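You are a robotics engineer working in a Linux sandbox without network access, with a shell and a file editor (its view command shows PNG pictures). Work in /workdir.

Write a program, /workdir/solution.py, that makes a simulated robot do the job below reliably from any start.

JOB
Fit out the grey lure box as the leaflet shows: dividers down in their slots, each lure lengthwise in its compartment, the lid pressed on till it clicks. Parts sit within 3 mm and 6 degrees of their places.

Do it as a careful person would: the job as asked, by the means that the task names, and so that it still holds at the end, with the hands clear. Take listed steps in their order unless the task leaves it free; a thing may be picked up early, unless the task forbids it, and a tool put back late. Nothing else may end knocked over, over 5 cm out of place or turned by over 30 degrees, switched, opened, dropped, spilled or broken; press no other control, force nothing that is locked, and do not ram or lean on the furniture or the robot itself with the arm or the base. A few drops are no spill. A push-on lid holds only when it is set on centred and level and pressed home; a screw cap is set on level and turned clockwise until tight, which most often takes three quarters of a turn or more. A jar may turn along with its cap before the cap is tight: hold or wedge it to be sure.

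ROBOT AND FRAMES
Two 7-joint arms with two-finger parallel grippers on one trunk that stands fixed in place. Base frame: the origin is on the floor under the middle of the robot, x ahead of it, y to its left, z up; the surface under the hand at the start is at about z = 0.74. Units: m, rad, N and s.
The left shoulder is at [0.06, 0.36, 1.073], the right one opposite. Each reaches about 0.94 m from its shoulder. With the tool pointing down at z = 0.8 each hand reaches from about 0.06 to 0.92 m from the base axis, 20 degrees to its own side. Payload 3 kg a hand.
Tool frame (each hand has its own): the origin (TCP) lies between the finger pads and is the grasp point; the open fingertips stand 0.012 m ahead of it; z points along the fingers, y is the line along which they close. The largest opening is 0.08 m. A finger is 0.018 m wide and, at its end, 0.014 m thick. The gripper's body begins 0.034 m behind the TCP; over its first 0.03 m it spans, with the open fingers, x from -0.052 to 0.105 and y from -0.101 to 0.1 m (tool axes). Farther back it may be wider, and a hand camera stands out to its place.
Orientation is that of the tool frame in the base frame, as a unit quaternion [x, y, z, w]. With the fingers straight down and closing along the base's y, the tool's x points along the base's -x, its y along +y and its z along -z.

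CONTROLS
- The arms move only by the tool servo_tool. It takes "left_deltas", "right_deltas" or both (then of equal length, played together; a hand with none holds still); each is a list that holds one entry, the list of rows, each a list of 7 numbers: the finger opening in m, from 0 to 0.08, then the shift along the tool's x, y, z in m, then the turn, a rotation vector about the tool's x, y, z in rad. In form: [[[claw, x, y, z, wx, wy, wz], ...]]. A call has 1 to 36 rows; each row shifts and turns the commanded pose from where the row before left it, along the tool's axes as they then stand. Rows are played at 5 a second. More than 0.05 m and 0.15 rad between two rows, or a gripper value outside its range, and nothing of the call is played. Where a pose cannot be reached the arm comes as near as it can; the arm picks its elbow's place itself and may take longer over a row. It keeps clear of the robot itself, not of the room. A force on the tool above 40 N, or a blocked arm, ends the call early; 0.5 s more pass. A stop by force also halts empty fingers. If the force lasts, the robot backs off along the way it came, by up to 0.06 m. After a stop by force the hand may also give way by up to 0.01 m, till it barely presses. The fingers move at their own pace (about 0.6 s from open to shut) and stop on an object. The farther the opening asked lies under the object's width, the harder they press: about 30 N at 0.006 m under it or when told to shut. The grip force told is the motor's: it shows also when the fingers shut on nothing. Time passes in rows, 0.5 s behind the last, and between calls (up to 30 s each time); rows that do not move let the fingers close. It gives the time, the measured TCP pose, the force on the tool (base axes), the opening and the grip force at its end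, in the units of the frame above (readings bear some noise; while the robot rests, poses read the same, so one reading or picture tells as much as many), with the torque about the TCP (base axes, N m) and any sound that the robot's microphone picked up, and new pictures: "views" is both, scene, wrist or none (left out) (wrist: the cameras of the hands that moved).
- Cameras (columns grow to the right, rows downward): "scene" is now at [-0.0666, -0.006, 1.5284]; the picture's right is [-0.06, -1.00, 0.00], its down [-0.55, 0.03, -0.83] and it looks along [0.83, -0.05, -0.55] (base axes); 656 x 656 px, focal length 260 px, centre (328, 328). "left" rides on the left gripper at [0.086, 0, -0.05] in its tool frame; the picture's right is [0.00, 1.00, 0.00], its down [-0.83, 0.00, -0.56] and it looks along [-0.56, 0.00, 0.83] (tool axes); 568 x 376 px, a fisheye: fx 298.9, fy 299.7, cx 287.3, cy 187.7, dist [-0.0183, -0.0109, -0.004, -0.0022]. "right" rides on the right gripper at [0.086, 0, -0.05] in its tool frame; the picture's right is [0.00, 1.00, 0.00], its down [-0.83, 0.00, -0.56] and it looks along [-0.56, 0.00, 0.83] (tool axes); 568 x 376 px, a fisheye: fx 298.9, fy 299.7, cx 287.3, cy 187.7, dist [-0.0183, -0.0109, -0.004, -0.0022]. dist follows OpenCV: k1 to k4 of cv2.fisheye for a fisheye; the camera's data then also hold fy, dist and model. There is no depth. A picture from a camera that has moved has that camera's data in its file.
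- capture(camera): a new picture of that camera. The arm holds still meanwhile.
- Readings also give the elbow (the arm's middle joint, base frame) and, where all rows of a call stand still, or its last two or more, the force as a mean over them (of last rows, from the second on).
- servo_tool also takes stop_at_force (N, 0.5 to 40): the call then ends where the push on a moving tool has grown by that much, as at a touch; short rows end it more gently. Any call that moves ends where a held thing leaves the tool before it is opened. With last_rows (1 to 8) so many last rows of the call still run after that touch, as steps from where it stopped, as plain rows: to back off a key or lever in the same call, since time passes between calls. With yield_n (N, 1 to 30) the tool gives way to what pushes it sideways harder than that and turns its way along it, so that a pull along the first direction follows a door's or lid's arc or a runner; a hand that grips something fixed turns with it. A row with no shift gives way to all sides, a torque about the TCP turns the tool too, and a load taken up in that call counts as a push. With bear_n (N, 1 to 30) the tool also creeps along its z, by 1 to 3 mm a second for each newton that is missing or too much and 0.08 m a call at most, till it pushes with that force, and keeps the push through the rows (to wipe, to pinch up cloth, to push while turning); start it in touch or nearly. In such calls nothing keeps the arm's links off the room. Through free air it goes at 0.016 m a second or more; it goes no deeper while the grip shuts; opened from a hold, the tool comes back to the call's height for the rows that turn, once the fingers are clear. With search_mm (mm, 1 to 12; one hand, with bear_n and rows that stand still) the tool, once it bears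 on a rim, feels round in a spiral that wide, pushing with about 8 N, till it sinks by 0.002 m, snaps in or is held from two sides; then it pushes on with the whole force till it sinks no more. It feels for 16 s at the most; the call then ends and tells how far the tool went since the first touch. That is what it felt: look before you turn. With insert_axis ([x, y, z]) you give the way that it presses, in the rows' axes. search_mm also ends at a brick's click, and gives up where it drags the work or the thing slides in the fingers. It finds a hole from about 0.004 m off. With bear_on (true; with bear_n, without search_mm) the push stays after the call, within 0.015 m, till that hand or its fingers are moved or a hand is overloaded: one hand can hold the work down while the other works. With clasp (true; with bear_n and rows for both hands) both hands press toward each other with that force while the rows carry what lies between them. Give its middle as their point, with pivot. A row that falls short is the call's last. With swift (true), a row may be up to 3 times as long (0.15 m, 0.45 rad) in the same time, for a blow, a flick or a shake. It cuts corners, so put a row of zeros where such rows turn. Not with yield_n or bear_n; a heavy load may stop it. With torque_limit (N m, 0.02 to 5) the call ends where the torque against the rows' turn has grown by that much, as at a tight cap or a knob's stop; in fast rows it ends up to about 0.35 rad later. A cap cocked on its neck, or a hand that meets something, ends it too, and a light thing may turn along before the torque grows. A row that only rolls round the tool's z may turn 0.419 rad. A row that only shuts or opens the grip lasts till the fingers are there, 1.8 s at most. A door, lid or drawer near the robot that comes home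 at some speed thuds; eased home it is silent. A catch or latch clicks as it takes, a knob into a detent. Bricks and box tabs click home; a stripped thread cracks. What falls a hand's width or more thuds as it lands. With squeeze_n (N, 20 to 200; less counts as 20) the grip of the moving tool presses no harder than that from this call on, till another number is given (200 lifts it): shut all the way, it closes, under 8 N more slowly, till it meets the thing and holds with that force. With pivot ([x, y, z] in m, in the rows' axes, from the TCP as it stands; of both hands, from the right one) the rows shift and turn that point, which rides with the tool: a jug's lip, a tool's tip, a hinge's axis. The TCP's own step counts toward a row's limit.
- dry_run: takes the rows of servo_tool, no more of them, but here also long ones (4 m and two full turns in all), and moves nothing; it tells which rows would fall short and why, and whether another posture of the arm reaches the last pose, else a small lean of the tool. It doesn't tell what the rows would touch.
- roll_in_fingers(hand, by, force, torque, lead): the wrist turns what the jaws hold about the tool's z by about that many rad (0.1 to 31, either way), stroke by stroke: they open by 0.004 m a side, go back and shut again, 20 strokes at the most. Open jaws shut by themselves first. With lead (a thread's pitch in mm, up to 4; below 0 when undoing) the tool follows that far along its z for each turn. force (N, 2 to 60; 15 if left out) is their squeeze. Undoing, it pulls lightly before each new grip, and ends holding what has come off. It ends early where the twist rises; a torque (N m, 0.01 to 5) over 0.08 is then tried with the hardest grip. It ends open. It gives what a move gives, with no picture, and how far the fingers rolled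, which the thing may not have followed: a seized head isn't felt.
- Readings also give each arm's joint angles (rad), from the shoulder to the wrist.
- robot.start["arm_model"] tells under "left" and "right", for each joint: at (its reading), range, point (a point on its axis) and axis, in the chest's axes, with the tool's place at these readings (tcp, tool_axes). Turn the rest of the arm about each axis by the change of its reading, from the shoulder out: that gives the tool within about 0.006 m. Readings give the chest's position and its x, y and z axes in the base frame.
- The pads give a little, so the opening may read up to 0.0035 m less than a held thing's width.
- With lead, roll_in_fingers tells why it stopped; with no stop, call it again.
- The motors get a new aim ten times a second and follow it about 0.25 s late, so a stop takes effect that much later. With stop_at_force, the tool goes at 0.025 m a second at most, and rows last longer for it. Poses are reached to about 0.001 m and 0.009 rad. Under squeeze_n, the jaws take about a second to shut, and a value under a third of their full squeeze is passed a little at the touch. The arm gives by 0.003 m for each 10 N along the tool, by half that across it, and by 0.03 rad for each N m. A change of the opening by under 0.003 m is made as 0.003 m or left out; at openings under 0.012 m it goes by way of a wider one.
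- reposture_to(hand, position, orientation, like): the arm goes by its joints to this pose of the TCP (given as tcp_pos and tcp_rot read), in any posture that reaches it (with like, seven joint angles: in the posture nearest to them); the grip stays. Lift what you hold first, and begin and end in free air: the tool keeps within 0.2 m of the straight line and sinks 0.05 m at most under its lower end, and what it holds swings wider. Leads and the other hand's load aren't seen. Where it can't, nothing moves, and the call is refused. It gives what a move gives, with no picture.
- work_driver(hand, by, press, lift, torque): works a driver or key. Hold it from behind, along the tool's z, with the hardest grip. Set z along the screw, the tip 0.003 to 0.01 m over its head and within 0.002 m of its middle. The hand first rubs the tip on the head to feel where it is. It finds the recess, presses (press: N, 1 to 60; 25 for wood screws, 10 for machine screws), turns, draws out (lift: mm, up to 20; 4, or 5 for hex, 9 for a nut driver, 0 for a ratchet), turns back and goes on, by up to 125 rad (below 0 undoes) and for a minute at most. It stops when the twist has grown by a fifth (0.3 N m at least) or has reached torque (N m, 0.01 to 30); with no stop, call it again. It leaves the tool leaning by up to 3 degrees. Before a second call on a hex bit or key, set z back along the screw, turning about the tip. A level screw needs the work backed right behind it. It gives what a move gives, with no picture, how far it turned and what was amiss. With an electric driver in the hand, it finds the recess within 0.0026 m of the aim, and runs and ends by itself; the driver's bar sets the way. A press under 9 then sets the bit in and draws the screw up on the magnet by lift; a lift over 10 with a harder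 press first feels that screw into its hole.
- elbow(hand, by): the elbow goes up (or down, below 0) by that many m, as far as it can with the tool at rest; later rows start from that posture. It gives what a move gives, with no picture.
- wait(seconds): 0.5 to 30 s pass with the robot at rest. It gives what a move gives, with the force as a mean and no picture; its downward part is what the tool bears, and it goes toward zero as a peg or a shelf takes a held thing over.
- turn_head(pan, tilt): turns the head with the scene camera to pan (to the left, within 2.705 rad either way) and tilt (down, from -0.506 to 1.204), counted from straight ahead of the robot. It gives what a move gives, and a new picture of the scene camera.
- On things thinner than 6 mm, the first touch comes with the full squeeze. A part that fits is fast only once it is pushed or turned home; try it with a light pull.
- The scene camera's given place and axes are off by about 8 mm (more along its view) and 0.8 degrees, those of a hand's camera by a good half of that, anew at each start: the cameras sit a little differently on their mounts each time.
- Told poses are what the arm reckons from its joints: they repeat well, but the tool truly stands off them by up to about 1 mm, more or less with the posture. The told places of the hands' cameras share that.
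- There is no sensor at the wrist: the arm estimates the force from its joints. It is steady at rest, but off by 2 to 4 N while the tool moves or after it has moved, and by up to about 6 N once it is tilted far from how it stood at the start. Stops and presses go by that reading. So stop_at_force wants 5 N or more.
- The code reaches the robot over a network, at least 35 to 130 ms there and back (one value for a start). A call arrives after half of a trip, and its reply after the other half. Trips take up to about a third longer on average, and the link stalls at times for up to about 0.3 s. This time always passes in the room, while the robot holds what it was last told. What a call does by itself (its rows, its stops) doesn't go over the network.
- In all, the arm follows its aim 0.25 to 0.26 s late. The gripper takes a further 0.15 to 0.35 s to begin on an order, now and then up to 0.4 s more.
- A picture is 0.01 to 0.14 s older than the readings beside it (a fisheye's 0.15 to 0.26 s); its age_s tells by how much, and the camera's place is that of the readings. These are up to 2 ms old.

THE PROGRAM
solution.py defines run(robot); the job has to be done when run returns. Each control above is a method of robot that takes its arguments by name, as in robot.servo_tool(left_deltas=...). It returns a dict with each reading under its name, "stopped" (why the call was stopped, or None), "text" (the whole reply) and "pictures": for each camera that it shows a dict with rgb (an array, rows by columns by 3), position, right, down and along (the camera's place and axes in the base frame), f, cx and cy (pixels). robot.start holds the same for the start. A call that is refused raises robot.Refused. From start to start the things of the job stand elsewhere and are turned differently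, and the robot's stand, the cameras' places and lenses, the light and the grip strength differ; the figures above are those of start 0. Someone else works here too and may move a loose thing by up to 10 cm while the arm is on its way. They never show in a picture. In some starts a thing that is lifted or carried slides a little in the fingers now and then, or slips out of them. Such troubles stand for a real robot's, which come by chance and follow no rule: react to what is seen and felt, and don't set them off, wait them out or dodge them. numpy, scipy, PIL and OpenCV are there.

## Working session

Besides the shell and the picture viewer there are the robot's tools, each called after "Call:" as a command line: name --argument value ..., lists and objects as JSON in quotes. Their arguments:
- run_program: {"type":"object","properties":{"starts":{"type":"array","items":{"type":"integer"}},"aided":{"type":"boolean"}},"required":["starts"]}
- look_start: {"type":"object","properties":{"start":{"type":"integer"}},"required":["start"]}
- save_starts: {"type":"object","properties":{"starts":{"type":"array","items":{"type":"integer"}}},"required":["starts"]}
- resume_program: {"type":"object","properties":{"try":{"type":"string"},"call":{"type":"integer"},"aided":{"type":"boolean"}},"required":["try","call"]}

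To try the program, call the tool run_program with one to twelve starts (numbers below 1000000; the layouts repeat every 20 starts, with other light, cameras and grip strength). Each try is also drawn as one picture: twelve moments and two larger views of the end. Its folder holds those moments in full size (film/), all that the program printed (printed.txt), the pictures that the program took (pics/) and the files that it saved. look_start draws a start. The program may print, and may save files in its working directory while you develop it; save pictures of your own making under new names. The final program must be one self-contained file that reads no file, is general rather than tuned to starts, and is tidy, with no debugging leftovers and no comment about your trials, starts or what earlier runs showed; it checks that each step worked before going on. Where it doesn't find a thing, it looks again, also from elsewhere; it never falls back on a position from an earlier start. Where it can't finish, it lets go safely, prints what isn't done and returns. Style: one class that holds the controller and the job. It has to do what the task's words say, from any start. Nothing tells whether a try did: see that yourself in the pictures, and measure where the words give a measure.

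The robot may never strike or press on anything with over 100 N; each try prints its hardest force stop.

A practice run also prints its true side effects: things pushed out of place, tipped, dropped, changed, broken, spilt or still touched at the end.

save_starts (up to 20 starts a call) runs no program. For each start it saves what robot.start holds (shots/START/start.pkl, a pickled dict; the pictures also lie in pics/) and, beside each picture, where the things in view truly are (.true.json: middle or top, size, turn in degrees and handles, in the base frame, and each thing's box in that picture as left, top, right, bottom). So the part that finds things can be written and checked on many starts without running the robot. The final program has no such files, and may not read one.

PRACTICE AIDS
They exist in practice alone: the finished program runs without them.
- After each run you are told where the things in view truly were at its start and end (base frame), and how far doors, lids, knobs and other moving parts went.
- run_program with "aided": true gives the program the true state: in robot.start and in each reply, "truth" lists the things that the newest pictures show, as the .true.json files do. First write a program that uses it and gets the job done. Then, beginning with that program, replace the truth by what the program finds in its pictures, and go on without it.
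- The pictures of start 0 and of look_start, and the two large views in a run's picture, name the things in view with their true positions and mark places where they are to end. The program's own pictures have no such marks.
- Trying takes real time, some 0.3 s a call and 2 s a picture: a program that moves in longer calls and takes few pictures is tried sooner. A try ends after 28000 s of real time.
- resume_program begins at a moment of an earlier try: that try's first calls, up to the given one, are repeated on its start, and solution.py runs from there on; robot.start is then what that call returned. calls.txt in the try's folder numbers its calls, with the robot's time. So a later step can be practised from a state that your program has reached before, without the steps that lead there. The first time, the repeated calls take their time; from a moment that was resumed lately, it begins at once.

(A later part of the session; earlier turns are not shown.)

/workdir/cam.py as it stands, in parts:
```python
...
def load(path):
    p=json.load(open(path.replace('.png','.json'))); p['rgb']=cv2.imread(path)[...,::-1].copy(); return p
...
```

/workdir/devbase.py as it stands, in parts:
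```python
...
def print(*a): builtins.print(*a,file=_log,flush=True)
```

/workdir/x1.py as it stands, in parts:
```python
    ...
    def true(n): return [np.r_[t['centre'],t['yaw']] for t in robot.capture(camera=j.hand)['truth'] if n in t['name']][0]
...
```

```bash
cd /workdir && cat src/g_job.py; sed -n 250,266p src/d_pic.py; cat dev.sh; cat dl.sh; cat sum.py; cat ed.py; ls
```

```text
    # ------------------------------------------------------------------ the steps of the job
    # Each step tells whether it has seen its work done; if not, it is called again.

    def survey(self):
        """Moves both hands out of the way and finds the box, the board and the parts."""
        for hand in ("right", "left"):
            self.hand = hand
            self.park()
        view = self.find_box()
        self.box_home = self.box
        self.board = self.spot_board(view)
        self.rack = sorted(self.loose_parts(view, "divider"),
                           key=lambda pose: np.linalg.norm((pose - self.box)[:2]))
        self.racked = list(self.rack)
        self.note_parts(view, self.board, 0.5)
        return True

    def divider_is_down(self, slot):
        self.use(self.slot_pose(slot))
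        view = self.look_into_box(self.slot_pose(slot) + [0, 0.045 * self.SIDE[self.hand], 0, 0])
        goal = self.slot_pose(slot)
        pose, share = self.fit_part(view, self.parts["divider"], goal, (0, 0, 10 * MM, 0))
        if share > 0.3 and -7 * MM < pose[2] - goal[2] < 3 * MM:
            self.filled.add(slot)
            self.divider_out = False
        return slot in self.filled

    def set_divider(self, slot):
        """Takes a divider, steers its foot over a slot and feels it down."""
        if self.divider_out and self.divider_is_down(slot):
            return True
        stray = self.find_stray() if self.divider_out else None
        depth = self.take_from_rack(slot) if stray is None else self.take_stray(*stray)
        if depth is None:
            return False
        height = self.RIM + depth + 10 * MM
        self.carry("divider", self.at_height(max(height, self.pose()[2])))
        self.carry("divider", np.r_[self.slot_pose(slot)[:2], height, self.box[3], 0, 0])
        for nudge in self.grid([0, 1, -1], [0, 0.8, -0.8], [0]) * MM:
            self.steer_divider(slot, nudge, depth, height - 4 * MM, 8 * MM if stray else 2.5 * MM)
            seat = self.box[2] - self.BOX_DEPTH + depth
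            self.lower(seat - 5 * MM, 6)
            if seat + 2.5 * MM < self.pose()[2] < seat + self.BOX_DEPTH - 6 * MM:
                self.lower(seat - 5 * MM, 15, 2 * MM)
            if self.pose()[2] < seat + 2.5 * MM:
                self.release()
                self.seen["divider"] = self.slot_pose(slot)
                self.rise()
                return self.divider_is_down(slot)
            self.carry("divider", self.at_height(height))
        raise RuntimeError("the divider does not enter its slot")

    def take_from_rack(self, slot):
        """Grips the divider nearest to the box; gives how far its foot lies ahead of the TCP."""
        if self.racked:
            self.seen["divider"] = self.racked[0]
        self.divider_out = True
        divider = self.find("divider")
        self.racked = [pose for pose in self.racked
                       if not self.covers(pose, self.RACK_PLACE, divider[:3])]
        self.use(divider, self.slot_pose(slot))
        divider = self.pick_up("divider", divider)
        return self.pose()[2] - divider[2] + self.DIVIDER[2] / 2

    def steer_divider(self, slot, nudge, depth, height, leeway):
        """Brings the held divider's foot over a slot by what the hand's camera shows of both."""
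        for _ in range(3):
            view = self.look()
            self.see_box(view)
            foot = self.divider_foot(view, depth)
            if abs(foot[0]) > leeway:
                raise RuntimeError("the divider slid in the fingers")
            way = (self.slot_pose(slot)[:3] + nudge - self.from_tool(view.pose, foot))[:2]
            self.carry("divider", np.r_[view.pose[:2] + way, height, self.box[3], 0, 0])
            if np.linalg.norm(way) < 1 * MM:
                return

    def look_for_packed(self, name):
        """Looks into a lure's compartment; gives the picture and the lure's pose or None."""
        self.use(self.goal_of(name))
        view = self.look_into_box(self.goal_of(name))
        return view, self.packed_lure(view, name)

    def is_packed(self, name):
        """Looks for a lure in its compartment; unless it shows, sweeps it in and feels for it."""
        if self.look_for_packed(name)[1] is not None:
            return True
        self.sweep(name)
        goal = self.goal_of(name)
        return self.look_for_packed(name)[1] is not None or self.drag(name, goal, goal) is not None

    def pack_lure(self, name):
        """Takes a lure to its compartment and lets it fall from the rim: no grip fits inside."""
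        part = self.parts[name]
        if self.over_box(name) and self.is_packed(name):
            return True
        lure = self.find(name)
        self.use(lure, self.goal_of(name))
        if not self.has_room(name, lure) and self.make_room(name, lure):
            return False
        lure = self.pick_up(name, lure)
        view = self.look()
        way = 1 if np.cos(lure[3] - view.pose[3]) < 0 else -1
        gripped = np.r_[self.to_tool(view.pose, lure[:3]), np.pi * (way > 0)]
        before = self.seat_in_hand(view, part, gripped)
        self.carry(name, self.at_height(max(self.CLEAR, view.pose[2] + 0.03)))
        for pose in self.way_to_compartment(name, self.box[3] + way * np.pi / 2):
            self.carry(name, np.r_[self.from_tool(pose, [-gripped[0], 0, 0]), pose[3:]])
        view = self.look()
        if not self.shows_dividers(view):
            self.see_box(view)
        now = self.seat_in_hand(view, part, before, np.arange(-36, 37, 12) * MM)
        held = (gripped + now - before)[:3] * [1, 0, 1]
        drop = np.r_[self.place(self.goal_of(name), [-part.lead, 0, 0])[:2],
                     self.box[2] + self.FINGERTIP + 2.5 * MM,
                     self.box[3] + way * np.pi / 2, way * 6 * DEG, 0]
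        drop[:2] -= (self.axes(drop) @ held)[:2]
        self.move(drop, 5 * MM, stop_at_force=6)
        self.release()
        self.seen[name] = self.goal_of(name)
        self.rise(self.CLEAR + 0.02)
        return self.is_packed(name)

    def centre_lure(self, name):
        """Slides a packed lure to its place, and rolls it over unless it feels flat on its side."""
        view, lure = self.look_for_packed(name)
        goal = self.goal_of(name)
        if lure is None:
            lure = goal
        elif (name in self.felt_flat and np.linalg.norm((goal - lure)[:2]) < 1.3 * MM
              and abs(self.wrap(goal[3] - lure[3], np.pi)) < 3 * DEG):
            return True
        self.felt_flat.discard(name)
        higher = self.drag(name, lure, goal)
        if higher is not None and higher > self.ROLLED:
            self.roll_over(name, -1 if self.is_belly_up(view, name, lure) else 1)
        elif higher is not None:
            self.felt_flat.add(name)
        return False

    def close_lid(self):
        """Sets the lid on centred and level, and presses it till it clicks."""
        self.lid_out = True
        handle = self.find("lid")
        beside = self.place(self.box, [0, 0.25, self.parts["lid"].middle - self.BOX[2]])
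        self.use(handle, self.box, beside)
        handle = self.pick_up("lid", handle)
        if not self.clicked:
            turn = np.pi / 2 * np.sign(self.pose()[3] - self.box[3])
            if handle[2] > beside[2] + 6 * MM:
                self.lay_lid_flat(np.r_[beside, self.box[3] + turn])
                return False
            self.set_lid_on(handle, turn)
        for force in (25, 35):
            self.lower(self.pose()[2] - 20 * MM, force, 2 * MM)
            if self.clicked:
                self.release()
                return True
        raise RuntimeError("the lid does not click")

    def lay_lid_flat(self, place):
        """Lays the held lid on the board: one that has leant on the box hangs askew in the hand."""
        over = np.r_[place[:2], self.CLEAR + 0.06, place[3], 0, 0]
        self.carry("lid", self.at_height(over[2]))
        self.carry("lid", over)
        self.lower(place[2] + self.parts["lid"].grip[2], 6, 15 * MM)
        self.release()
        self.seen["lid"] = place
        self.rise(over[2])

    def set_lid_on(self, handle, turn):
        """Carries the held lid over the box and lowers it till its skirt is round the rim."""
        part = self.parts["lid"]
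        view = self.look()
        held = self.seat_in_hand(view, part, np.r_[self.to_tool(view.pose, handle[:3]), 0])
        over = np.r_[self.box[:2], self.CLEAR + 0.035, self.box[3] + turn, 0, 0]
        self.carry("lid", self.at_height(over[2]))
        self.carry("lid", np.r_[self.from_tool(over, [0.045, 0, 0]), over[3:]])
        view = self.look()
        self.see_box(view)
        if np.linalg.norm((self.seat_in_hand(view, part, held) - held)[:3]) > 1.5 * MM:
            raise RuntimeError("the lid slid in the fingers")
        shut = self.box[2] + part.middle - self.LID_SKIRT + held[2]
        over = np.r_[self.box[:2], shut + 20 * MM, self.box[3] + turn, 0, 0]
        over[:2] -= (self.axes(over) @ held[:3])[:2]
        for _ in range(2):
            self.carry("lid", over)
        self.lower(shut - 8 * MM, 6, 3 * MM)
        if self.pose()[2] > shut + 5 * MM:
            raise RuntimeError("the lid does not go over the box's rim")

    # ------------------------------------------------------------------ the job

    def persist(self, step, *arguments):
        """Repeats a step till it is done. After a trouble it lets go and finds the box anew."""
        for _ in range(self.TRIES):
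            try:
                if self.troubled:
                    self.withdraw()
                    view = self.find_box()
                    if self.board is not None:
                        self.note_parts(view, self.board, 0.5)
                    self.troubled = False
                if step(*arguments):
                    return True
            except (RuntimeError, self.robot.Refused) as trouble:
                print("Trouble:", trouble)
                self.troubled = True
        return False

    def work_through(self, stage):
        """Does a stage's steps, then once more those that failed; gives the names of those left."""
        for _ in range(2):
            stage = {title: step for title, step in stage.items() if not self.persist(*step)}
        return list(stage)

    def run(self):
        centring = {f"centring the {name} lure": (self.centre_lure, name) for name in self.LURES}
        stages = [
            {"finding the box": (self.survey,)},
            {f"divider {number}": (self.set_divider, slot)
             for number, slot in enumerate(self.SLOTS, 1)},
            {f"the {name} lure": (self.pack_lure, name) for name in self.LURES},
            centring,
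            {"the lid": (self.close_lid,)},
        ]
        undone = []
        for stage in stages:
            undone += self.work_through(stage) if set(undone) <= set(centring) else stage
        try:
            self.withdraw()
        except (RuntimeError, self.robot.Refused) as trouble:
            undone.append(f"taking the hand clear ({trouble})")
        print("Not done: " + ", ".join(undone) if undone else "The box is fitted out.")


def run(robot):
    LureBoxJob(robot).run()
        return None

    def spot_board(self, view):
        """The pose of the board's top: the rectangle that holds most of the colour round the box."""
        step, fits = 2 * MM, []
        for turn in np.arange(-12, 12.1) * DEG:
            frame = np.r_[self.box[:2], self.TABLE + self.BOARD[2], self.box[3] + turn]
            points, pixels, in_sight = self.plan_view(view, frame, self.BOARD[:2] + 0.35, step)
            warmth = self.sample(self.colour_map(view, "warmth"), pixels)
            ring = self.covers(self.box, self.BOX, points, 0.03) & ~self.covers(self.box, self.BOX, points, 0.015)
            alike = np.abs(warmth / np.median(warmth[ring]) - 1) < 0.6
            score = cv2.blur(np.where(alike, 1.0, -1.0) * in_sight, np.rint(self.BOARD[1::-1] / step).astype(int),
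                             borderType=cv2.BORDER_CONSTANT)
            fits.append((score.max(), np.r_[points.reshape(-1, 3)[score.argmax()], frame[3]]))
        return max(fits, key=lambda fit: fit[0])[1]

    # ------------------------------------------------------------------ seeing the loose parts
#!/bin/bash
cd /workdir; cat src/[a-z]_*.py devfoot.py $1 > solution.py; python3 -c "import ast;ast.parse(open('solution.py').read())"
#!/bin/bash
# compact stray log
grep -e stray_divider -e edge_grip -e touch_down -e '^!' -e '^. set_divider' -e '\* play' -e hand_over -e 'lower (0.803' -e pick_up -e '> shift' -e 'lower (0.766' runs/$1/log.txt | sed -e 's/TRUE est-true \[[^]]*\]//; s/ \+/ /g; s/stray_divider (v\([0-9]*\), [^)]*)/S\1/; s/edge_grip ([^)]*)/EG/; s/touch_down ([^)]*) = None/TD/' | cut -c1-150
import sys,glob,re
for f in sorted(glob.glob(f'runs/{sys.argv[1]}_start*/log.txt'),key=lambda f:int(f.split('start')[1].split('/')[0])):
    L=open(f).read().split('\n'); n=lambda k:sum(k in l for l in L)
    print(f.split('/')[1],'drags',n('> drag'),'sweeps',n('> sweep'),'rolls',n('> roll_over'),'room',n('> make_room'),'|',open(f.replace('log','printed')).read().strip().replace('\n',' | ').replace('Trouble: ','')[:600])
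def sub(f,a,b,n=1):
    s=open('src/'+f).read(); assert s.count(a)>=1,(f,a); open('src/'+f,'w').write(s.replace(a,b) if n==0 else s.replace(a,b,n))
def block(f,a,b,new):
    s=open('src/'+f).read(); i=s.index(a); k=s.index(b,i+1) if b else len(s); open('src/'+f,'w').write(s[:i]+new+s[k:])
cal.pkl
cam.py
dev.sh
devbase.py
devfoot.py
dl.sh
e1.py
e10.py
e11.py
e12.py
e13.py
e14.py
e15.py
e16.py
e17.py
e18.py
e19.py
e2.py
e20.py
e21.py
e22.py
e3.py
e4.py
e5.py
e6.py
e7.py
e8.py
e9.py
ed.py
ks.pkl
mk.sh
off.py
p1.py
p2.py
p3.py
p4.py
p5.py
p6.py
pics
runs
shots
show.py
solution.py
src
src_ctx4
src_ctx7
start0
stats.py
sum.py
t1.py
t10.py
t11.py
t12.py
t13.py
t14.py
t15.py
t16.py
t17.py
t18.py
t19.py
t2.py
t20.py
t21.py
t22.py
t23.py
t24.py
t25.py
t26.py
t27.py
t28.py
t29.py
t3.py
t30.py
t31.py
t32.py
t33.py
t34.py
t34.txt
t35.py
t36.py
t37.py
t38.py
t4.py
t5.py
t6.py
t7.py
t8.py
t9.py
tab.py
v
x1.py
x2.py
x3.py
x4.py
x5.py
x6.py
x7.py
x8.py
```

```bash
cd /workdir && cat devfoot.py; echo ------; cat x5.py; echo -----; cat x6.py; echo -----; cat x7.py; echo ----; cat off.py; ls runs | tail -20; cat runs/052_start8/log.txt | cut -c1-220 | tail -50
```

```text
# ---- development logging only
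import pickle, functools, traceback
_log=open('log.txt','w')
np.set_printoptions(precision=1,suppress=True,linewidth=200)
def _p(*a): print(*a,file=_log,flush=True)
def _f(j,v):
    if isinstance(v,np.ndarray) and v.shape in((4,),(6,)) and j.box is not None and v[2]>0.5:
        return str(np.r_[(v[:2]-j.box[:2])*1000,v[2]*1000,np.degrees(v[3:])])
    if isinstance(v,np.ndarray) and v.size<7: return str(v*1000)
    if isinstance(v,(tuple,list)): return '('+', '.join(_f(j,x) for x in v)+')'
    if isinstance(v,SimpleNamespace): return getattr(v,'paint',None) or 'v%d'%v.n
    if isinstance(v,float): return '%.4g'%v
    return str(v)[:90]
_S=SimpleNamespace(n=0,d=0,truth=None,q=0)
def _true(j,view,key,near):
    L=[t for t in (view.truth or []) if key in t['name']]
    if not L: return ''
    t=min(L,key=lambda t:np.linalg.norm(np.array(t['centre'])-near[:3]))
    bx=[t for t in view.truth if 'grey' in t['name']]
    return 'TRUE est-true %s rel.box %s yaw %s tilt %s z %s'%((near[:3]-t['centre'])*1000,bx and (np.array(t['centre'])-bx[0]['centre'])[:2]*1000,t['yaw'],t['tilt'],t['foot_top_z'])
def _wrap(name,extra=None,pre=False):
    f=getattr(LureBoxJob,name)
    def g(j,*a,**k):
        if pre: _p(' '*_S.d+'>',name,_f(j,a),'t',j.reading['time_s'],j.hand,'q',np.array(j.reading[j.hand+'_joint angles'])[:3],'max q1 %.2f'%_S.q)
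        _S.d+=1
        try: r=f(j,*a,**k)
        except Exception as e:
            _S.d-=1; _p(' '*_S.d+'!',name,str(e)[:150]); raise
        _S.d-=1
        if not pre or r is not None: _p(' '*_S.d+('<' if pre else '-'),name,'' if pre else _f(j,a),'=',_f(j,r),extra(j,a,r) if extra else '')
        return r
    setattr(LureBoxJob,name,g)
def _look(j,f=LureBoxJob.look):
    cap=j.robot.capture; got={}
    class R:
        def capture(s,**k): got['r']=cap(**k); return got['r']
    robot=j.robot; j.robot=R()
    try: v=f(j)
    finally: j.robot=robot
    _S.n+=1; v.n=_S.n; v.truth=got['r'].get('truth')
    pickle.dump(dict(pictures=got['r']['pictures'],truth=v.truth,pose=(v.pose[:3],j.axes(v.pose)),gap=v.gap,state={k:getattr(j,k) for k in('mount','balance','box','board','seen','rack','racked','filled')}),open('v%d.pkl'%v.n,'wb'))
    return v
LureBoxJob.look=_look
KEY=dict(divider='orange',lid='clear')
for n in ('survey','set_divider','pack_lure','centre_lure','close_lid','hand_over','take_stray','withdraw','sweep','roll_over','drag','divider_is_down','find_box','push','lay_lid_flat','close_on_stray','make_room','shift_stray'):
    if hasattr(LureBoxJob,n): _wrap(n,pre=True)
_wrap('is_belly_up'); _wrap('find'); _wrap('pick_up',lambda j,a,r:'gap %.4f'%j.gap()); _wrap('spot_board')
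_wrap('see_box',lambda j,a,r:'%s yaw %.2f '%(j.box[:3]*1000,np.degrees(j.box[3]))+_true(j,a[0],'grey',j.box-[0,0,0.017,0])[:36])
_wrap('packed_lure',lambda j,a,r:'' if r is None else 'err %s '%((r-j.goal_of(a[1]))*[1000,1000,1000,57.3])+_true(j,a[0],a[1],r))
_wrap('seat_in_hand',lambda j,a,r:_true(j,a[0],'clear' if a[1] is j.parts['lid'] else a[1].paint,j.from_tool(a[0].pose,r[0][:3] if isinstance(r,tuple) else r[:3])))
_wrap('divider_foot',lambda j,a,r:_true(j,a[0],'orange',j.from_tool(a[0].pose,r-[0,0,0.0145])))
_wrap('lower',lambda j,a,r:'at %s F %s %s'%(_f(j,j.pose()),j.reading[j.hand+'_force'],[l for l in j.reading['text'].split('\n') if 'heard' in l] or ''))
def _play(j,*a,f=LureBoxJob.play,**k):
    r=f(j,*a,**k); h=[l for l in j.reading['text'].split('\n') if 'heard' in l]
    _S.q=max(_S.q,abs(j.reading[j.hand+'_joint angles'][0]))
    if h or (r and 'as was asked' not in r) or (r and not k): _p(' '*_S.d+'* play',r,h,_f(j,j.pose()),j.gap())
    return r
LureBoxJob.play=_play

_wrap('stray_divider',lambda j,a,r:'' if r is None else _true(j,a[0],'orange',r[0][:3])); _wrap('edge_grip'); _wrap('free_place'); _wrap('touch_down',lambda j,a,r:'at %s'%_f(j,j.pose()))
------

def run(robot):
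    j=LureBoxJob(robot); j.persist(j.survey)
    rng=np.random.default_rng(int(j.mount['left'][0]*1e7)%100000)
    j.TRIES=9
    for k,slot in enumerate(j.SLOTS[:N_DROPS]):
        try:
            depth=j.take_from_rack(slot); h=j.RIM+depth+0.01
            j.go(j.at_height(h)); a=j.pose(); b=np.r_[j.slot_pose(slot)[:2],h,0,0,0]
            u=rng.uniform(-0.15,0.6); p=a+(b-a)*np.clip(u,0,1); p[:2]+=rng.normal(size=2)*0.003
            if FIXED: p[:2]=j.box[:2]+FIXED
            j.move(p+np.r_[0,0,0,0,rng.normal(size=2)*TILT]); j.set_fingers(0.02); j.seen['divider']=np.r_[p[:3],0]
            print('drop',k,round(u,2),(p[:2]-j.box[:2])*1000)
        except RuntimeError as e: print('setup',e)
        j.troubled=True
        ok=j.persist(j.set_divider,slot); print('  ->',ok,j.reading['time_s'])
        if not ok: break
    j.withdraw()
N_DROPS=3; FIXED=None; TILT=0.1
-----

def restore(robot,run,n):
    r=pickle.load(open(f'/workdir/runs/{run}/v{n}.pkl','rb'))
    LureBoxJob.told_mount=lambda s,h:r['state']['mount'][h]
    j=LureBoxJob(robot)
    for k,x in r['state'].items(): setattr(j,k,x)
    j.calibrated=set(j.balance); j.box_home=j.box
    for h in j.SIDE: j.opening[h]=0 if robot.start[h+'_grip_force']>5 else robot.start[h+'_finger_gap']
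    return j
-----

def run(robot):
    j=restore(robot,'049_start8',103)
    for n in ('red','yellow'): print(j.persist(j.centre_lure,n))
    j.withdraw()
----
"""offline harness"""
import sys,pickle,numpy as np,glob,types
from scipy.spatial.transform import Rotation as Rot
from cam import truth,save
exec(''.join(open(f).read() for f in sorted(glob.glob('/workdir/src/[a-z]_*.py'))))
np.set_printoptions(precision=2,suppress=True,linewidth=220)
class Fake:
    def __init__(s,st): s.start=pickle.load(open(f'/workdir/shots/{st%20}/start.pkl','rb'))
    def capture(s,camera): return s.r
def job(st): return LureBoxJob(Fake(st))
def view(j,f,gap=None):
    r=pickle.load(open(f,'rb')); h=list(r['pictures'])[0]; j.robot.r=r; j.hand=h
    j.reading={h+'_tcp_pos':r['pose'][0],h+'_tcp_rot':Rot.from_matrix(r['pose'][1]).as_quat(),h+'_finger_gap':r['gap']}
    v=j.look(); v.truth=r.get('truth'); return v
def tr(v,key,near=None):
    L=[t for t in v.truth if key in t['name']]
    if not L: return None
    return min(L,key=lambda t:0 if near is None else np.linalg.norm(np.array(t['centre'][:2])-near[:2]))
def calibrated(s,use=(0,1,2),verbose=False):
    j=job(s); c=np.array([t for t in truth(s) if 'grey' in t['name']][0]['centre']); c[2]=0.788
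    for h in ('left','right'):
        m0=j.mount[h].copy()
        j.place_camera(view(j,f'runs/006_start{s}/cal_{h}0.pkl')); m1=j.mount[h].copy()
        V=[view(j,f'runs/006_start{s}/cal_{h}{i}.pkl') for i in use]
        box=j.spot_box(V[0]); j.refine_camera(V,box)
        if verbose:
            print(s,h[0],'spot',(box[:3]-c)*1000,'coarse',(m1-m0)[:3]*1000,'fine',(j.mount[h]-m0)[:3]*1000,np.degrees((j.mount[h]-m0)[3:]),j.balance[h])
            E=np.array([j.fit_box(view(j,f'runs/006_start{s}/cal_{h}{i}.pkl'),box)-np.r_[c,0] for i in range(6)])*[1000,1000,1000,57.3]
            print('      fits mean',E.mean(0),'std',E.std(0))
    j.box=np.r_[c,0]
    return j
def cached(s):
    j=job(s); j.mount,j.balance,j.box=pickle.load(open('/workdir/cal.pkl','rb'))[s]; return j
def overlay(j,v,part,pose,half=70,zoom=3,extra=None):
    im=np.clip(v.rgb,0,255).astype(np.uint8); c=j.project(v,pose[None,:3])[0]
    M=np.array([[zoom,0,zoom*(half-c[0])],[0,zoom,zoom*(half-c[1])]]); im=cv2.warpAffine(im,M,(2*half*zoom,)*2,flags=cv2.INTER_CUBIC)
    _,px,_=j.outline(v,part,pose)
    for p in px@M[:,:2].T+M[:,2]: cv2.circle(im,(int(round(p[0])),int(round(p[1]))),1,(0,255,255),-1)
    return im
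def sheet(ims,n,path):
    ims=ims+[np.zeros_like(ims[0])]*(-len(ims)%n); save(path,np.vstack([np.hstack(ims[i:i+n]) for i in range(0,len(ims),n)]))
def rview(run,n):
    r=pickle.load(open(f'/workdir/runs/{run}/v{n}.pkl','rb')); j=job(int(run.split('start')[1]))
    for k,x in r['state'].items(): setattr(j,k,x)
    return j,view(j,f'/workdir/runs/{run}/v{n}.pkl')
def crop(v,c,half,zoom,gain=1):
    M=np.array([[zoom,0,zoom*(half-c[0])],[0,zoom,zoom*(half-c[1])]],float); return np.clip(cv2.warpAffine(v.rgb*gain,M,(2*half*zoom,)*2,flags=cv2.INTER_CUBIC),0,255).astype(np.uint8),M
def dots(im,M,px,col=(0,255,255),r=1):
    for p in px@M[:,:2].T+M[:,2]: cv2.circle(im,(int(round(p[0])),int(round(p[1]))),r,col,-1)
041_start2
042_start14
042_start17
042_start18
042_start4
042_start8
042_start9
043_start17
044_start8
045_start8
046_start8
047_start8
048_start8
049_start11
049_start17
049_start19
049_start8
050_start8
051_start8
052_start8
> centre_lure (red) t 644.5 left q [0.2 0.4 0.2] max q1 0.28
 - see_box (v2) = None [570.8 100.6 788.4] yaw 1.28 TRUE est-true [-0.2 -0.4  0.4] rel.b
 - packed_lure (v2, red) = [-41.5  69.8 767.4 -82.9] err [4.6 0.1 0.  5.8] TRUE est-true [ 1.3 -1.6 -2.6] rel.box [-43.  71.] yaw 4.0 tilt 90 z [0.758, 0.782]
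 > drag (red, [-41.5  69.8 767.4 -82.9], [-46.1  69.7 767.4 -88.7]) t 645.6 left q [0.2 0.4 0.1] max q1 0.28
  - lower (0.7824, 5, 0.003) = True at [-43.   70.  794.    4.4  -0.2   0.1] F [1.1, 0.4, 2.5] 
 < drag  = 0.005592 
 - is_belly_up (v2, red, [-41.5  69.8 767.4 -82.9]) = False 
 > roll_over (red, 1) t 654.5 left q [0.3 0.3 0.1] max q1 0.29
  > drag (red, [-46.1  69.7 767.4 -88.7], [-56.1  69.5 767.4 -88.7]) t 654.5 left q [0.3 0.3 0.1] max q1 0.29
   - lower (0.7824, 5, 0.003) = True at [-50.9  69.4 794.1   1.4  -0.2  -0. ] F [-0.7, 0.9, 1.5] 
  < drag  = 0.005692 
  - lower (0.7884, 5, 0.003) = True at [-49.7  65.5 794.    1.2  15.2  -0.2] F [0.8, -0.1, 1.7] 
< centre_lure  = False 
> centre_lure (red) t 672.1 left q [0.2 0.4 0.2] max q1 0.29
 - see_box (v3) = None [570.  101.9 788.4] yaw 1.74 TRUE est-true [ 0.  -0.1  0.4] rel.b
 - packed_lure (v3, red) = [-42.7  70.8 767.4 -71.7] err [ 4.   1.5  0.  16.5] TRUE est-true [-1.6  0.8  0.4] rel.box [-41.  70.] yaw -157.0 tilt 90 z [0.758, 0.776]
 > drag (red, [-42.7  70.8 767.4 -71.7], [-46.6  69.3 767.4 -88.3]) t 673.1 left q [0.2 0.4 0.1] max q1 0.29
  - lower (0.7824, 5, 0.003) = True at [-44.   70.9 788.2  10.1   0.    0. ] F [0.2, 0.5, 2.3] 
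 < drag  = -0.0001911 
< centre_lure  = False 
> centre_lure (red) t 682.5 left q [0.2 0.3 0.2] max q1 0.30
 - see_box (v4) = None [570.8 102.3 788.4] yaw 1.80 TRUE est-true [0.8 0.3 0.4] rel.box 
 - packed_lure (v4, red) = [-47.   67.6 767.4 -89.5] err [-0.3 -1.7 -0.  -1.3] TRUE est-true [-0.2 -0.1  0.4] rel.box [-46.  68.] yaw -81.0 tilt 90 z [0.758, 0.776]
 > drag (red, [-47.   67.6 767.4 -89.5], [-46.7  69.3 767.4 -88.2]) t 683.9 left q [0.2 0.4 0.2] max q1 0.30
  - lower (0.7824, 5, 0.003) = True at [-46.8  69.  788.2   1.4   0.   -0.2] F [0.1, -0.1, 2.2] 
 < drag  = -0.000247 
< centre_lure  = False 
> centre_lure (red) t 692.7 left q [0.3 0.3 0.1] max q1 0.30
 - see_box (v5) = None [570.8 102.2 788.5] yaw 1.85 TRUE est-true [0.8 0.2 0.5] rel.box 
 - packed_lure (v5, red) = [-46.7  68.6 767.5 -89.1] err [ 0.1 -0.6  0.  -1. ] TRUE est-true [ 0.1 -0.2  0.5] rel.box [-46.  69.] yaw -80.0 tilt 90 z [0.758, 0.776]
< centre_lure  = True 
> centre_lure (yellow) t 693.8 left q [0.2 0.4 0.2] max q1 0.30
 - see_box (v6) = None [570.1 101.8 789.2] yaw 1.69 TRUE est-true [ 0.1 -0.2  1.2] rel.b
 - packed_lure (v6, yellow) = [-39.9  -2.8 768.2 -84.3] err [ 4.6 -1.5  0.   4. ] TRUE est-true [-0.8  0.   1.2] rel.box [-39.  -3.] yaw -76.0 tilt 90 z [0.758, 0.776]
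 > drag (yellow, [-39.9  -2.8 768.2 -84.3], [-44.5  -1.3 768.2 -88.3]) t 695.1 left q [0.3 0.5 0.2] max q1 0.30
  - lower (0.7832, 5, 0.003) = True at [-41.4  -1.3 788.1   3.4  -0.    0.3] F [0.9, -0.6, 3.3] 
 < drag  = -0.001122 
< centre_lure  = False 
> centre_lure (yellow) t 704.4 left q [0.4 0.4 0.1] max q1 0.39
 - see_box (v7) = None [570.6 102.5 789.1] yaw 1.72 TRUE est-true [0.6 0.5 1.1] rel.box 
 - packed_lure (v7, yellow) = [-44.   -2.6 768.1 -89.2] err [ 0.5 -1.2  0.  -0.9] TRUE est-true [-0.4 -0.1  1.1] rel.box [-43.  -2.] yaw -79.0 tilt 90 z [0.758, 0.776]
 > drag (yellow, [-44.   -2.6 768.1 -89.2], [-44.5  -1.3 768.1 -88.3]) t 705.6 left q [0.3 0.5 0.2] max q1 0.39
  - lower (0.7831, 5, 0.003) = True at [-43.7  -2.5 788.2   1.4  -0.2   0.1] F [0.6, -0.4, 1.3] 
 < drag  = -0.0008515 
< centre_lure  = False 
> centre_lure (yellow) t 714.4 left q [0.4 0.4 0.1] max q1 0.39
 - see_box (v8) = None [570.7 102.7 788.6] yaw 1.79 TRUE est-true [0.7 0.7 0.6] rel.box 
 - packed_lure (v8, yellow) = [-45.2  -1.  767.6 -86.2] err [-0.7  0.4 -0.   2. ] TRUE est-true [-0.5  0.7  0.6] rel.box [-44.  -1.] yaw -78.0 tilt 90 z [0.758, 0.776]
< centre_lure  = True 
> withdraw () t 715.6 left q [0.3 0.5 0.2] max q1 0.39
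```

```bash
cd /workdir && head -16 runs/052_start8/log.txt | cut -c1-220; echo; cat runs/051_start8/log.txt | cut -c1-220 | head -40; cat runs/051_start8/printed.txt; ls runs/051_start8
```

```text
> centre_lure (red) t 619.3 left q [0.2 0.6 0.1] max q1 0.00
 - see_box (v1) = None [574.5 100.  787.8] yaw -0.15 TRUE est-true [ 0.5  0.  -0.2] rel.b
 - packed_lure (v1, red) = [-56.8  66.2 766.8 -88.8] err [-12.5  -4.6  -0.    1.4] TRUE est-true [-2.4 -0.8 -3.2] rel.box [-54.  67.] yaw 4.0 tilt 90 z [0.758, 0.782]
 > drag (red, [-56.8  66.2 766.8 -88.8], [-44.3  70.8 766.8 -90.1]) t 620.5 left q [0.2 0.4 0.1] max q1 0.20
  - lower (0.7818, 5, 0.003) = True at [-52.6  68.  794.3   0.3  -0.1  -0.1] F [-0.5, 1.1, 2.7] 
 < drag  = 0.006526 
 - is_belly_up (v1, red, [-56.8  66.2 766.8 -88.8]) = False 
 > roll_over (red, 1) t 629.5 left q [0.2 0.3 0.1] max q1 0.28
  > drag (red, [-44.3  70.8 766.8 -90.1], [-54.3  70.8 766.8 -90.1]) t 629.5 left q [0.2 0.3 0.1] max q1 0.28
   - lower (0.7818, 5, 0.003) = True at [-49.2  70.5 794.3  -0.1   0.5  -0.2] F [0.7, 1.3, 2.2] 
  < drag  = 0.006526 
  - lower (0.7878, 5, 0.003) = True at [-47.8  66.2 795.9  -0.2  14.9   0.2] F [1.4, 1.0, 1.2] 
< centre_lure  = False 
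> centre_lure (red) t 644.5 left q [0.2 0.4 0.2] max q1 0.28
 - see_box (v2) = None [570.8 100.6 788.4] yaw 1.28 TRUE est-true [-0.2 -0.4  0.4] rel.b
 - packed_lure (v2, red) = [-41.5  69.8 767.4 -82.9] err [4.6 0.1 0.  5.8] TRUE est-true [ 1.3 -1.6 -2.6] rel.box [-43.  71.] yaw 4.0 tilt 90 z [0.758, 0.782]

- see_box (v1) = None [574.4 100.1 787.9] yaw -0.14 TRUE est-true [ 0.4  0.1 -0.1] rel.b
- packed_lure (v1, red) = None 
> drag (red, [-44.3  70.8 766.9 -90.1], [-54.3  70.8 766.9 -90.1]) t 620.4 left q [0.2 0.4 0.1] max q1 0.20
 - lower (0.7819, 5, 0.003) = True at [-48.8  70.7 794.1   0.1   0.1   0.2] F [-0.6, 0.6, 2.3] 
< drag  = 0.006238 
- lower (0.7879, 5, 0.003) = True at [-47.2  66.  792.1   0.3  18.3  -0.2] F [1.1, 1.7, 1.1] 
stroke stopped in row 7 (left hand): the force on the tool changed by as much as was asked; the commanded pose now lies on the row's line, as far along as the tool got [-33.6  66.3 790.5   0.3  18.3  -0.2] [1.7, 1.3, 5.4
- see_box (v2) = None [573.2 100.3 788.1] yaw 0.47 TRUE est-true [ 0.2 -0.7  0.1] rel.b
- packed_lure (v2, red) = [-37.2  66.  767.1 -88.7] err [ 7.9 -4.3 -0.   0.8] TRUE est-true [-1.   0.3  0.1] rel.box [-36.  65.] yaw -12.0 tilt 90 z [0.758, 0.776]
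> drag (red, [-37.2  66.  767.1 -88.7], [-55.1  70.3 767.1 -89.5]) t 639.5 left q [0.2 0.4 0.1] max q1 0.28
 - lower (0.7821, 5, 0.003) = True at [-41.7  66.4 788.2   0.9   0.   -0.1] F [0.4, 0.9, 1.8] 
< drag  = 0.0001017 
- lower (0.7881, 5, 0.003) = False at [-48.2  65.2 788.6   0.5  17.9  -0.3] F [1.6, 2.1, 2.2] 
stroke stopped in row 7 (left hand): the force on the tool changed by as much as was asked; the commanded pose now lies on the row's line, as far along as the tool got [-37.8  65.2 787.6   0.4  18.2  -0.2] [1.3, 1.1, 1.0
- see_box (v3) = None [570.8 101.7 788.6] yaw 1.20 TRUE est-true [-0.2 -0.3  0.6] rel.b
- packed_lure (v3, red) = [-52.7  68.5 767.6 -91.1] err [-6.8 -1.3 -0.  -2.3] TRUE est-true [-0.9 -0.8  0.6] rel.box [-52.  69.] yaw -79.0 tilt 90 z [0.758, 0.776]
> drag (red, [-52.7  68.5 767.6 -91.1], [-56.   69.5 767.6 -88.8]) t 659.5 left q [0.2 0.4 0.1] max q1 0.29
 - lower (0.7826, 5, 0.003) = True at [-54.   68.8 788.3   0.    0.1   0.2] F [-0.1, 1.4, 3.0] 
< drag  = -0.0003473 
- lower (0.7886, 5, 0.003) = True at [-48.7  65.8 788.8   1.3  17.9  -0.2] F [1.4, 0.7, 2.7] 
stroke stopped in row 8 (left hand): the force on the tool changed by as much as was asked; the commanded pose now lies on the row's line, as far along as the tool got [-35.6  66.1 786.1   1.4  17.9  -0.1] [0.5, 0.9, 1.5
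- see_box (v4) = None [573.  102.2 788.4] yaw 1.05 TRUE est-true [1.  0.2 0.4] rel.box 
- packed_lure (v4, red) = [-54.   69.7 767.4 -90.4] err [-8.3 -0.2 -0.  -1.4] TRUE est-true [-0.1 -0.1  0.4] rel.box [-53.  70.] yaw -79.0 tilt 90 z [0.758, 0.776]
- lower (0.7884, 5, 0.003) = True at [-48.3  65.1 789.3   1.2  17.9  -0.1] F [0.9, 0.9, 3.2] 
stroke stopped in row 8 (left hand): the force on the tool changed by as much as was asked; the commanded pose now lies on the row's line, as far along as the tool got [-34.   65.6 789.4   1.   18.3  -0.1] [-0.3, 0.6, 1.
- see_box (v5) = None [572.8 101.9 788.6] yaw 1.02 TRUE est-true [ 0.8 -0.1  0.6] rel.b
- packed_lure (v5, red) = [-53.9  70.1 767.6 -89.9] err [-8.1  0.2 -0.  -0.9] TRUE est-true [-0.1  0.   0.6] rel.box [-53.  70.] yaw -79.0 tilt 90 z [0.758, 0.776]
- lower (0.7886, 5, 0.003) = True at [-47.9  65.7 789.1   1.3  17.9  -0.2] F [0.6, 1.2, 3.6] 
stroke stopped in row 8 (left hand): the force on the tool changed by as much as was asked; the commanded pose now lies on the row's line, as far along as the tool got [-33.8  65.9 789.3   1.3  18.4  -0. ] [1.0, 0.4, 1.2
- see_box (v6) = None [572.6 101.5 788. ] yaw 0.99 TRUE est-true [ 0.6 -0.5  0. ] rel.b
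- packed_lure (v6, red) = [-52.7  70.1 767.  -90.9] err [-7.   0.2  0.  -1.9] TRUE est-true [-0.1 -0.3  0. ] rel.box [-52.  70.] yaw -81.0 tilt 90 z [0.758, 0.776]
> drag (red, [-52.7  70.1 767.  -90.9], [-55.7  69.7 767.  -89. ]) t 698.9 left q [0.2 0.4 0.1] max q1 0.30
 - lower (0.782, 5, 0.003) = True at [-54.5  70.4 788.2   0.1  -0.1   0.1] F [0.1, 0.5, 1.9] 
< drag  = 0.0001578 
- lower (0.788, 5, 0.003) = True at [-48.9  65.8 788.8   1.1  17.9   0.1] F [1.1, -0.1, 3.2] 
stroke None [-32.4  65.8 785.2   1.1  17.8   0. ] [-5.9, 0.9, 6.3]
- see_box (v7) = None [574.6 100.9 788.4] yaw 0.61 TRUE est-true [ 0.6 -0.1  0.4] rel.b
- packed_lure (v7, red) = [-53.6  69.8 767.4 -90. ] err [-8.3 -0.5 -0.  -0.6] TRUE est-true [ 0.1 -0.3  0.4] rel.box [-53.  70.] yaw -80.0 tilt 90 z [0.758, 0.776]
> withdraw () t 718.0 left q [0.2 0.4 0.1] max q1 0.30
first -> [0.758, 0.782] 4.0 [-9.2 -3.5  2.7] 1
(1, -7, 18, 3) -> [0.758, 0.776] -12.0 [ 6.9 -4.9  0.1] 2
(1, -7, 18, 4) -> [0.758, 0.776] -79.0 [-9.1  0.4 -0.1] 3
(1, -7, 18, 4) -> [0.758, 0.776] -79.0 [-5.8  0.5 -0.6] 4
(1, -7, 18, 4) -> [0.758, 0.776] -79.0 [-8.2 -0.1 -0.4] 5
(1, -7, 18, 4) -> [0.758, 0.776] -81.0 [-7.   0.2 -0.6] 6
(1, -7, 18, 4) -> [0.758, 0.776] -80.0 [-5.9 -0.4 -0. ] 7
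calls.txt
film
film.png
log.txt
pics
printed.txt
solution.py
v1.pkl
v2.pkl
v3.pkl
v4.pkl
v5.pkl
v6.pkl
v7.pkl
```

```bash
cd /workdir && ls shots shots/3 shots/3/pics; python3 - <<'E'
import json
for t in json.load(open('shots/3/pics/000_scene.true.json')): print(t)
E
ls v | head -80
```

```text
shots:
0
1
10
11
12
13
14
15
16
17
18
19
2
3
4
5
6
7
8
9

shots/3:
pics
start.pkl

shots/3/pics:
000_left.json
000_left.png
000_left.true.json
000_right.json
000_right.png
000_right.true.json
000_scene.json
000_scene.png
000_scene.true.json
time_s
things
a.png
b.png
c.png
d.txt
full0.png
full10.png
full5.png
o.png
o2.png
```

```bash
cd /workdir && python3 - <<'E'
import json,cv2,numpy as np
T=json.load(open('shots/3/pics/000_scene.true.json'))['things']
for t in T: print(t)
ims=[]
for s in range(20):
    T=json.load(open(f'shots/{s}/pics/000_scene.true.json'))['things']
    L=[t for t in T if 'leaf' in t['name']]
    im=cv2.imread(f'shots/{s}/pics/000_scene.png')
    if not L: print(s,'no leaflet'); continue
    b=[v for k,v in L[0].items() if 'box' in k][0]
    cx,cy=(b[0]+b[2])//2,(b[1]+b[3])//2
    c=im[max(cy-36,0):cy+36,cx-48:cx+48]
    c=cv2.resize(c,(288,216),interpolation=cv2.INTER_CUBIC); cv2.putText(c,str(s),(3,15),0,0.5,(0,0,255),1); ims.append(c)
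ims+= [np.zeros_like(ims[0])]*(-len(ims)%5)
cv2.imwrite('v/leaf.png',np.vstack([np.hstack(ims[i:i+5]) for i in range(0,len(ims),5)]))
E
```

```text
{'name': 'orange divider', 'centre': [0.508, -0.165, 0.771], 'size': [0.003, 0.04, 0.029], 'yaw': -90.0, 'tilt': 0, 'foot_top_z': [0.757, 0.786], 'box': [384, 331, 388, 347]}
{'name': 'orange divider', 'centre': [0.508, -0.207, 0.771], 'size': [0.003, 0.04, 0.029], 'yaw': -90.0, 'tilt': 0, 'foot_top_z': [0.757, 0.786], 'box': [399, 332, 403, 347]}
{'name': 'orange divider', 'centre': [0.508, -0.249, 0.771], 'size': [0.003, 0.04, 0.029], 'yaw': -90.0, 'tilt': 0, 'foot_top_z': [0.757, 0.786], 'box': [413, 332, 418, 348]}
{'name': 'orange divider', 'centre': [0.508, -0.291, 0.771], 'size': [0.003, 0.04, 0.029], 'yaw': -90.0, 'tilt': 0, 'foot_top_z': [0.757, 0.786], 'box': [428, 332, 433, 348]}
{'name': 'green minnow lure', 'centre': [0.63, -0.195, 0.762], 'size': [0.016, 0.021, 0.087], 'yaw': -76.0, 'tilt': 90, 'foot_top_z': [0.754, 0.77], 'box': [377, 308, 406, 315]}
{'name': 'blue minnow lure', 'centre': [0.705, 0.06, 0.762], 'size': [0.016, 0.021, 0.087], 'yaw': -76.0, 'tilt': 90, 'foot_top_z': [0.754, 0.77], 'box': [297, 290, 323, 296]}
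{'name': 'pink popper lure', 'centre': [0.575, -0.195, 0.763], 'size': [0.019, 0.021, 0.089], 'yaw': -88.0, 'tilt': 90, 'foot_top_z': [0.754, 0.773], 'box': [378, 321, 409, 328]}
{'name': 'purple pencil lure', 'centre': [0.705, -0.07, 0.762], 'size': [0.017, 0.019, 0.092], 'yaw': -76.0, 'tilt': 90, 'foot_top_z': [0.754, 0.771], 'box': [336, 290, 364, 296]}
{'name': 'red crankbait lure', 'centre': [0.575, -0.305, 0.763], 'size': [0.018, 0.024, 0.055], 'yaw': -81.0, 'tilt': 90, 'foot_top_z': [0.754, 0.772], 'box': [420, 321, 441, 329]}
{'name': 'yellow crankbait lure', 'centre': [0.725, 0.17, 0.763], 'size': [0.018, 0.024, 0.055], 'yaw': -81.0, 'tilt': 90, 'foot_top_z': [0.754, 0.772], 'box': [267, 284, 285, 291]}
{'name': 'black crankbait lure', 'centre': [0.685, -0.195, 0.763], 'size': [0.018, 0.024, 0.055], 'yaw': -81.0, 'tilt': 90, 'foot_top_z': [0.754, 0.772], 'box': [380, 295, 399, 302]}
{'name': 'clear lid', 'centre': [0.58, 0.252, 0.767], 'size': [0.222, 0.141, 0.026], 'yaw': -90.0, 'tilt': 0, 'foot_top_z': [0.754, 0.78], 'box': [201, 302, 283, 341]}
{'name': 'grey lure box', 'centre': [0.575, 0.0, 0.771], 'size': [0.216, 0.135, 0.034], 'yaw': -90.0, 'tilt': 0, 'foot_top_z': [0.754, 0.788], 'box': [289, 301, 366, 343]}
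{'name': 'lure packing board', 'centre': [0.62, 0.0, 0.753], 'size': [0.75, 0.3, 0.026], 'yaw': -90.0, 'tilt': 0, 'foot_top_z': [0.74, 0.766], 'box': [193, 280, 461, 359]}
{'name': 'lure box leaflet', 'centre': [0.919, -0.03, 0.873], 'size': [0.42, 0.193, 0.265], 'yaw': -82.0, 'tilt': 0, 'foot_top_z': [0.74, 1.005], 'box': [274, 177, 401, 279]}
0 no leaflet
1 no leaflet
7 no leaflet
11 no leaflet
14 no leaflet
15 no leaflet
17 no leaflet
18 no leaflet
```

```bash
cd /workdir && python3 - <<'E'
import json,cv2,numpy as np,pickle
ims=[]
for s in range(20):
    st=pickle.load(open(f'shots/{s}/start.pkl','rb')); p=st['pictures']['scene']
    T=json.load(open(f'shots/{s}/pics/000_scene.true.json'))['things']
    B=[t for t in T if 'board' in t['name']]
    c=np.array(B[0]['centre'])+[0.3,-0.03,0.12] if B else np.array([0.92,0,0.87])
    d=c-p['position']; u=p['cx']+p['f']*(d@p['right'])/(d@p['along']); v=p['cy']+p['f']*(d@p['down'])/(d@p['along'])
    im=np.asarray(p['rgb'])[...,::-1]
    M=np.array([[2.2,0,165-2.2*u],[0,2.2,125-2.2*v]])
    c=cv2.warpAffine(np.ascontiguousarray(im),M,(330,250),flags=cv2.INTER_CUBIC); cv2.putText(c,str(s),(3,15),0,0.5,(0,0,255),1); ims.append(c)
cv2.imwrite('v/leaf.png',np.vstack([np.hstack(ims[i:i+5]) for i in range(0,len(ims),5)]))
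E
```

```text
(no output)
```

View /workdir/v/leaf.png

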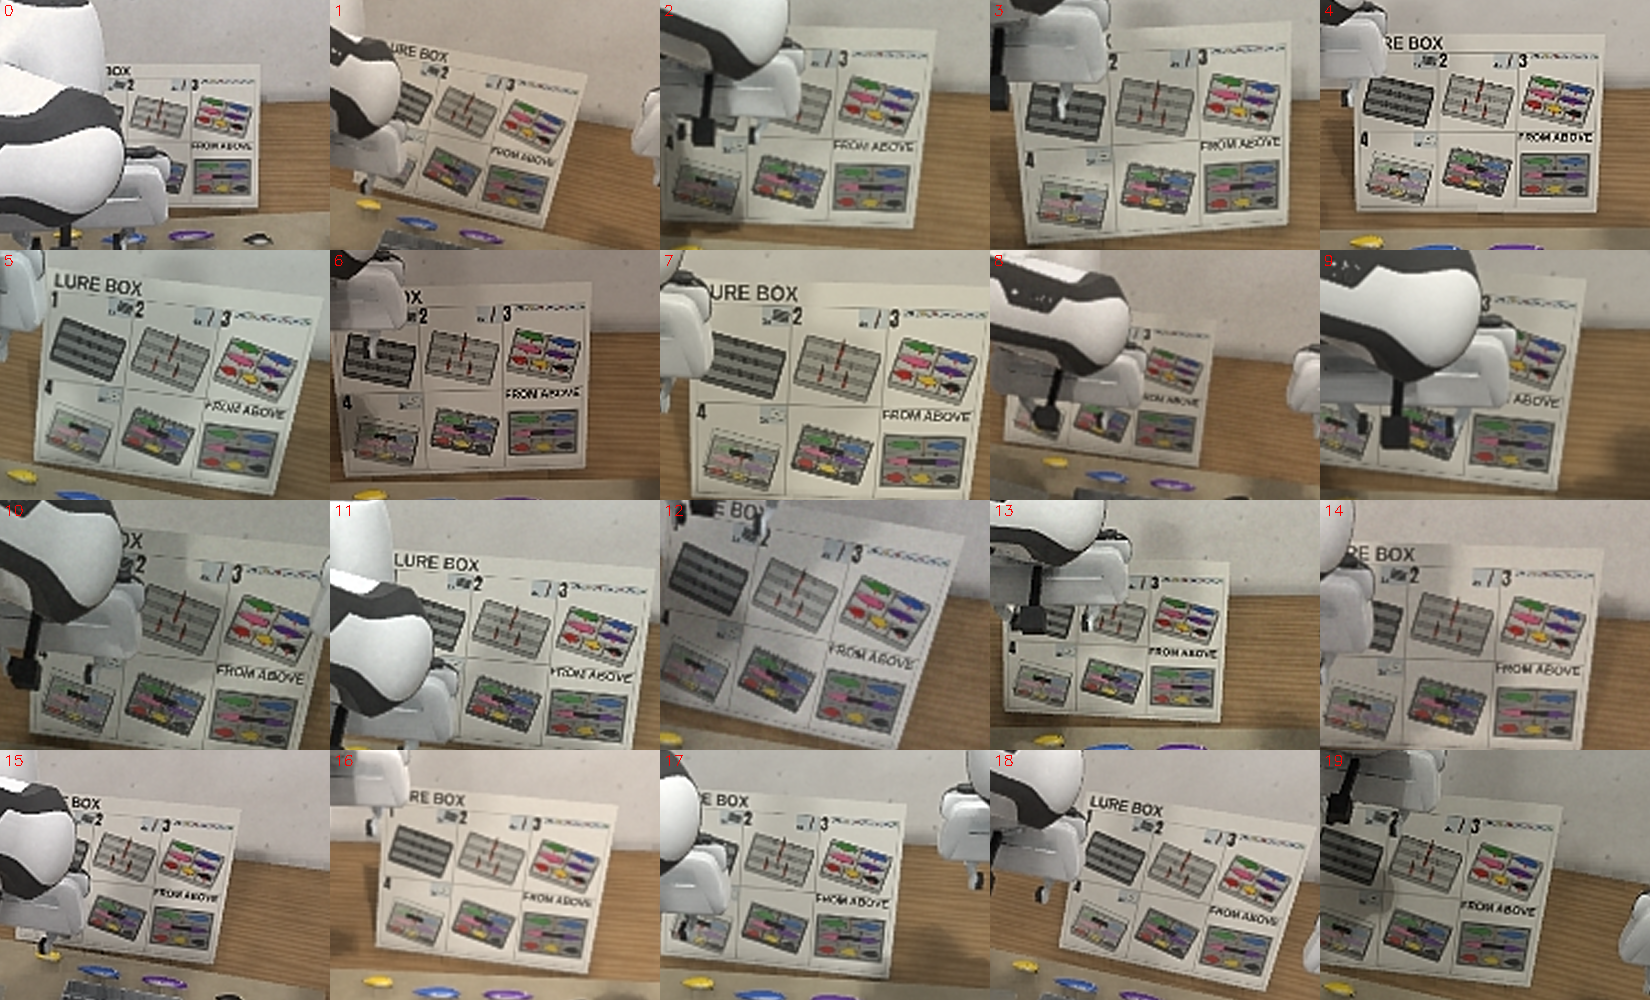

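```bash
cd /workdir && rm -rf src_ctx8 && cp -r src src_ctx8 && awk 'length>100 {print FILENAME":"FNR": "length}' src/*.py | wc -l; python3 -m pyflakes --version; python3 -m pycodestyle --version; python3 -m black --version; cat src/[a-z]_*.py > /tmp/s.py; python3 - <<'E'
import re,ast
s=open('/tmp/s.py').read()
t=ast.parse(s)
cls=[n for n in t.body if isinstance(n,ast.ClassDef)][0]
for n in cls.body:
    if isinstance(n,ast.FunctionDef):
        if len(re.findall(r'\b'+n.name+r'\b',s))<2: print('unused fn',n.name)
        if not ast.get_docstring(n): print('nodoc',n.name, n.end_lineno-n.lineno)
        st={x.id for x in ast.walk(n) if isinstance(x,ast.Name) and isinstance(x.ctx,ast.Store)}|{a.arg for a in n.args.args}
        ld={x.id for x in ast.walk(n) if isinstance(x,ast.Name) and isinstance(x.ctx,ast.Load)}
        if st-ld-{'_','self'}: print('unused var',n.name,st-ld-{'_'})
    if isinstance(n,ast.Assign):
        for x in ast.walk(n.targets[0]):
            if isinstance(x,ast.Name) and len(re.findall(r'\b'+x.id+r'\b',s))<2: print('unused const',x.id)
E
```

```text
47
unused fn __init__
nodoc __init__ 24
nodoc wrap 1
nodoc grid 1
nodoc corners 1
nodoc axes 1
nodoc from_tool 1
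nodoc to_tool 1
nodoc on_lid 1
nodoc pose 3
nodoc gap 1
nodoc holding 1
nodoc at_height 2
nodoc rise 2
nodoc set_fingers 2
nodoc change_to 5
nodoc to_camera 2
nodoc sample 3
nodoc misfit 1
nodoc finger_edges 5
nodoc see_box 4
nodoc release 1
nodoc divider_is_down 8
nodoc run 17
python3.13: No module named pyflakes
python3.13: No module named pycodestyle
python3.13: No module named black
```

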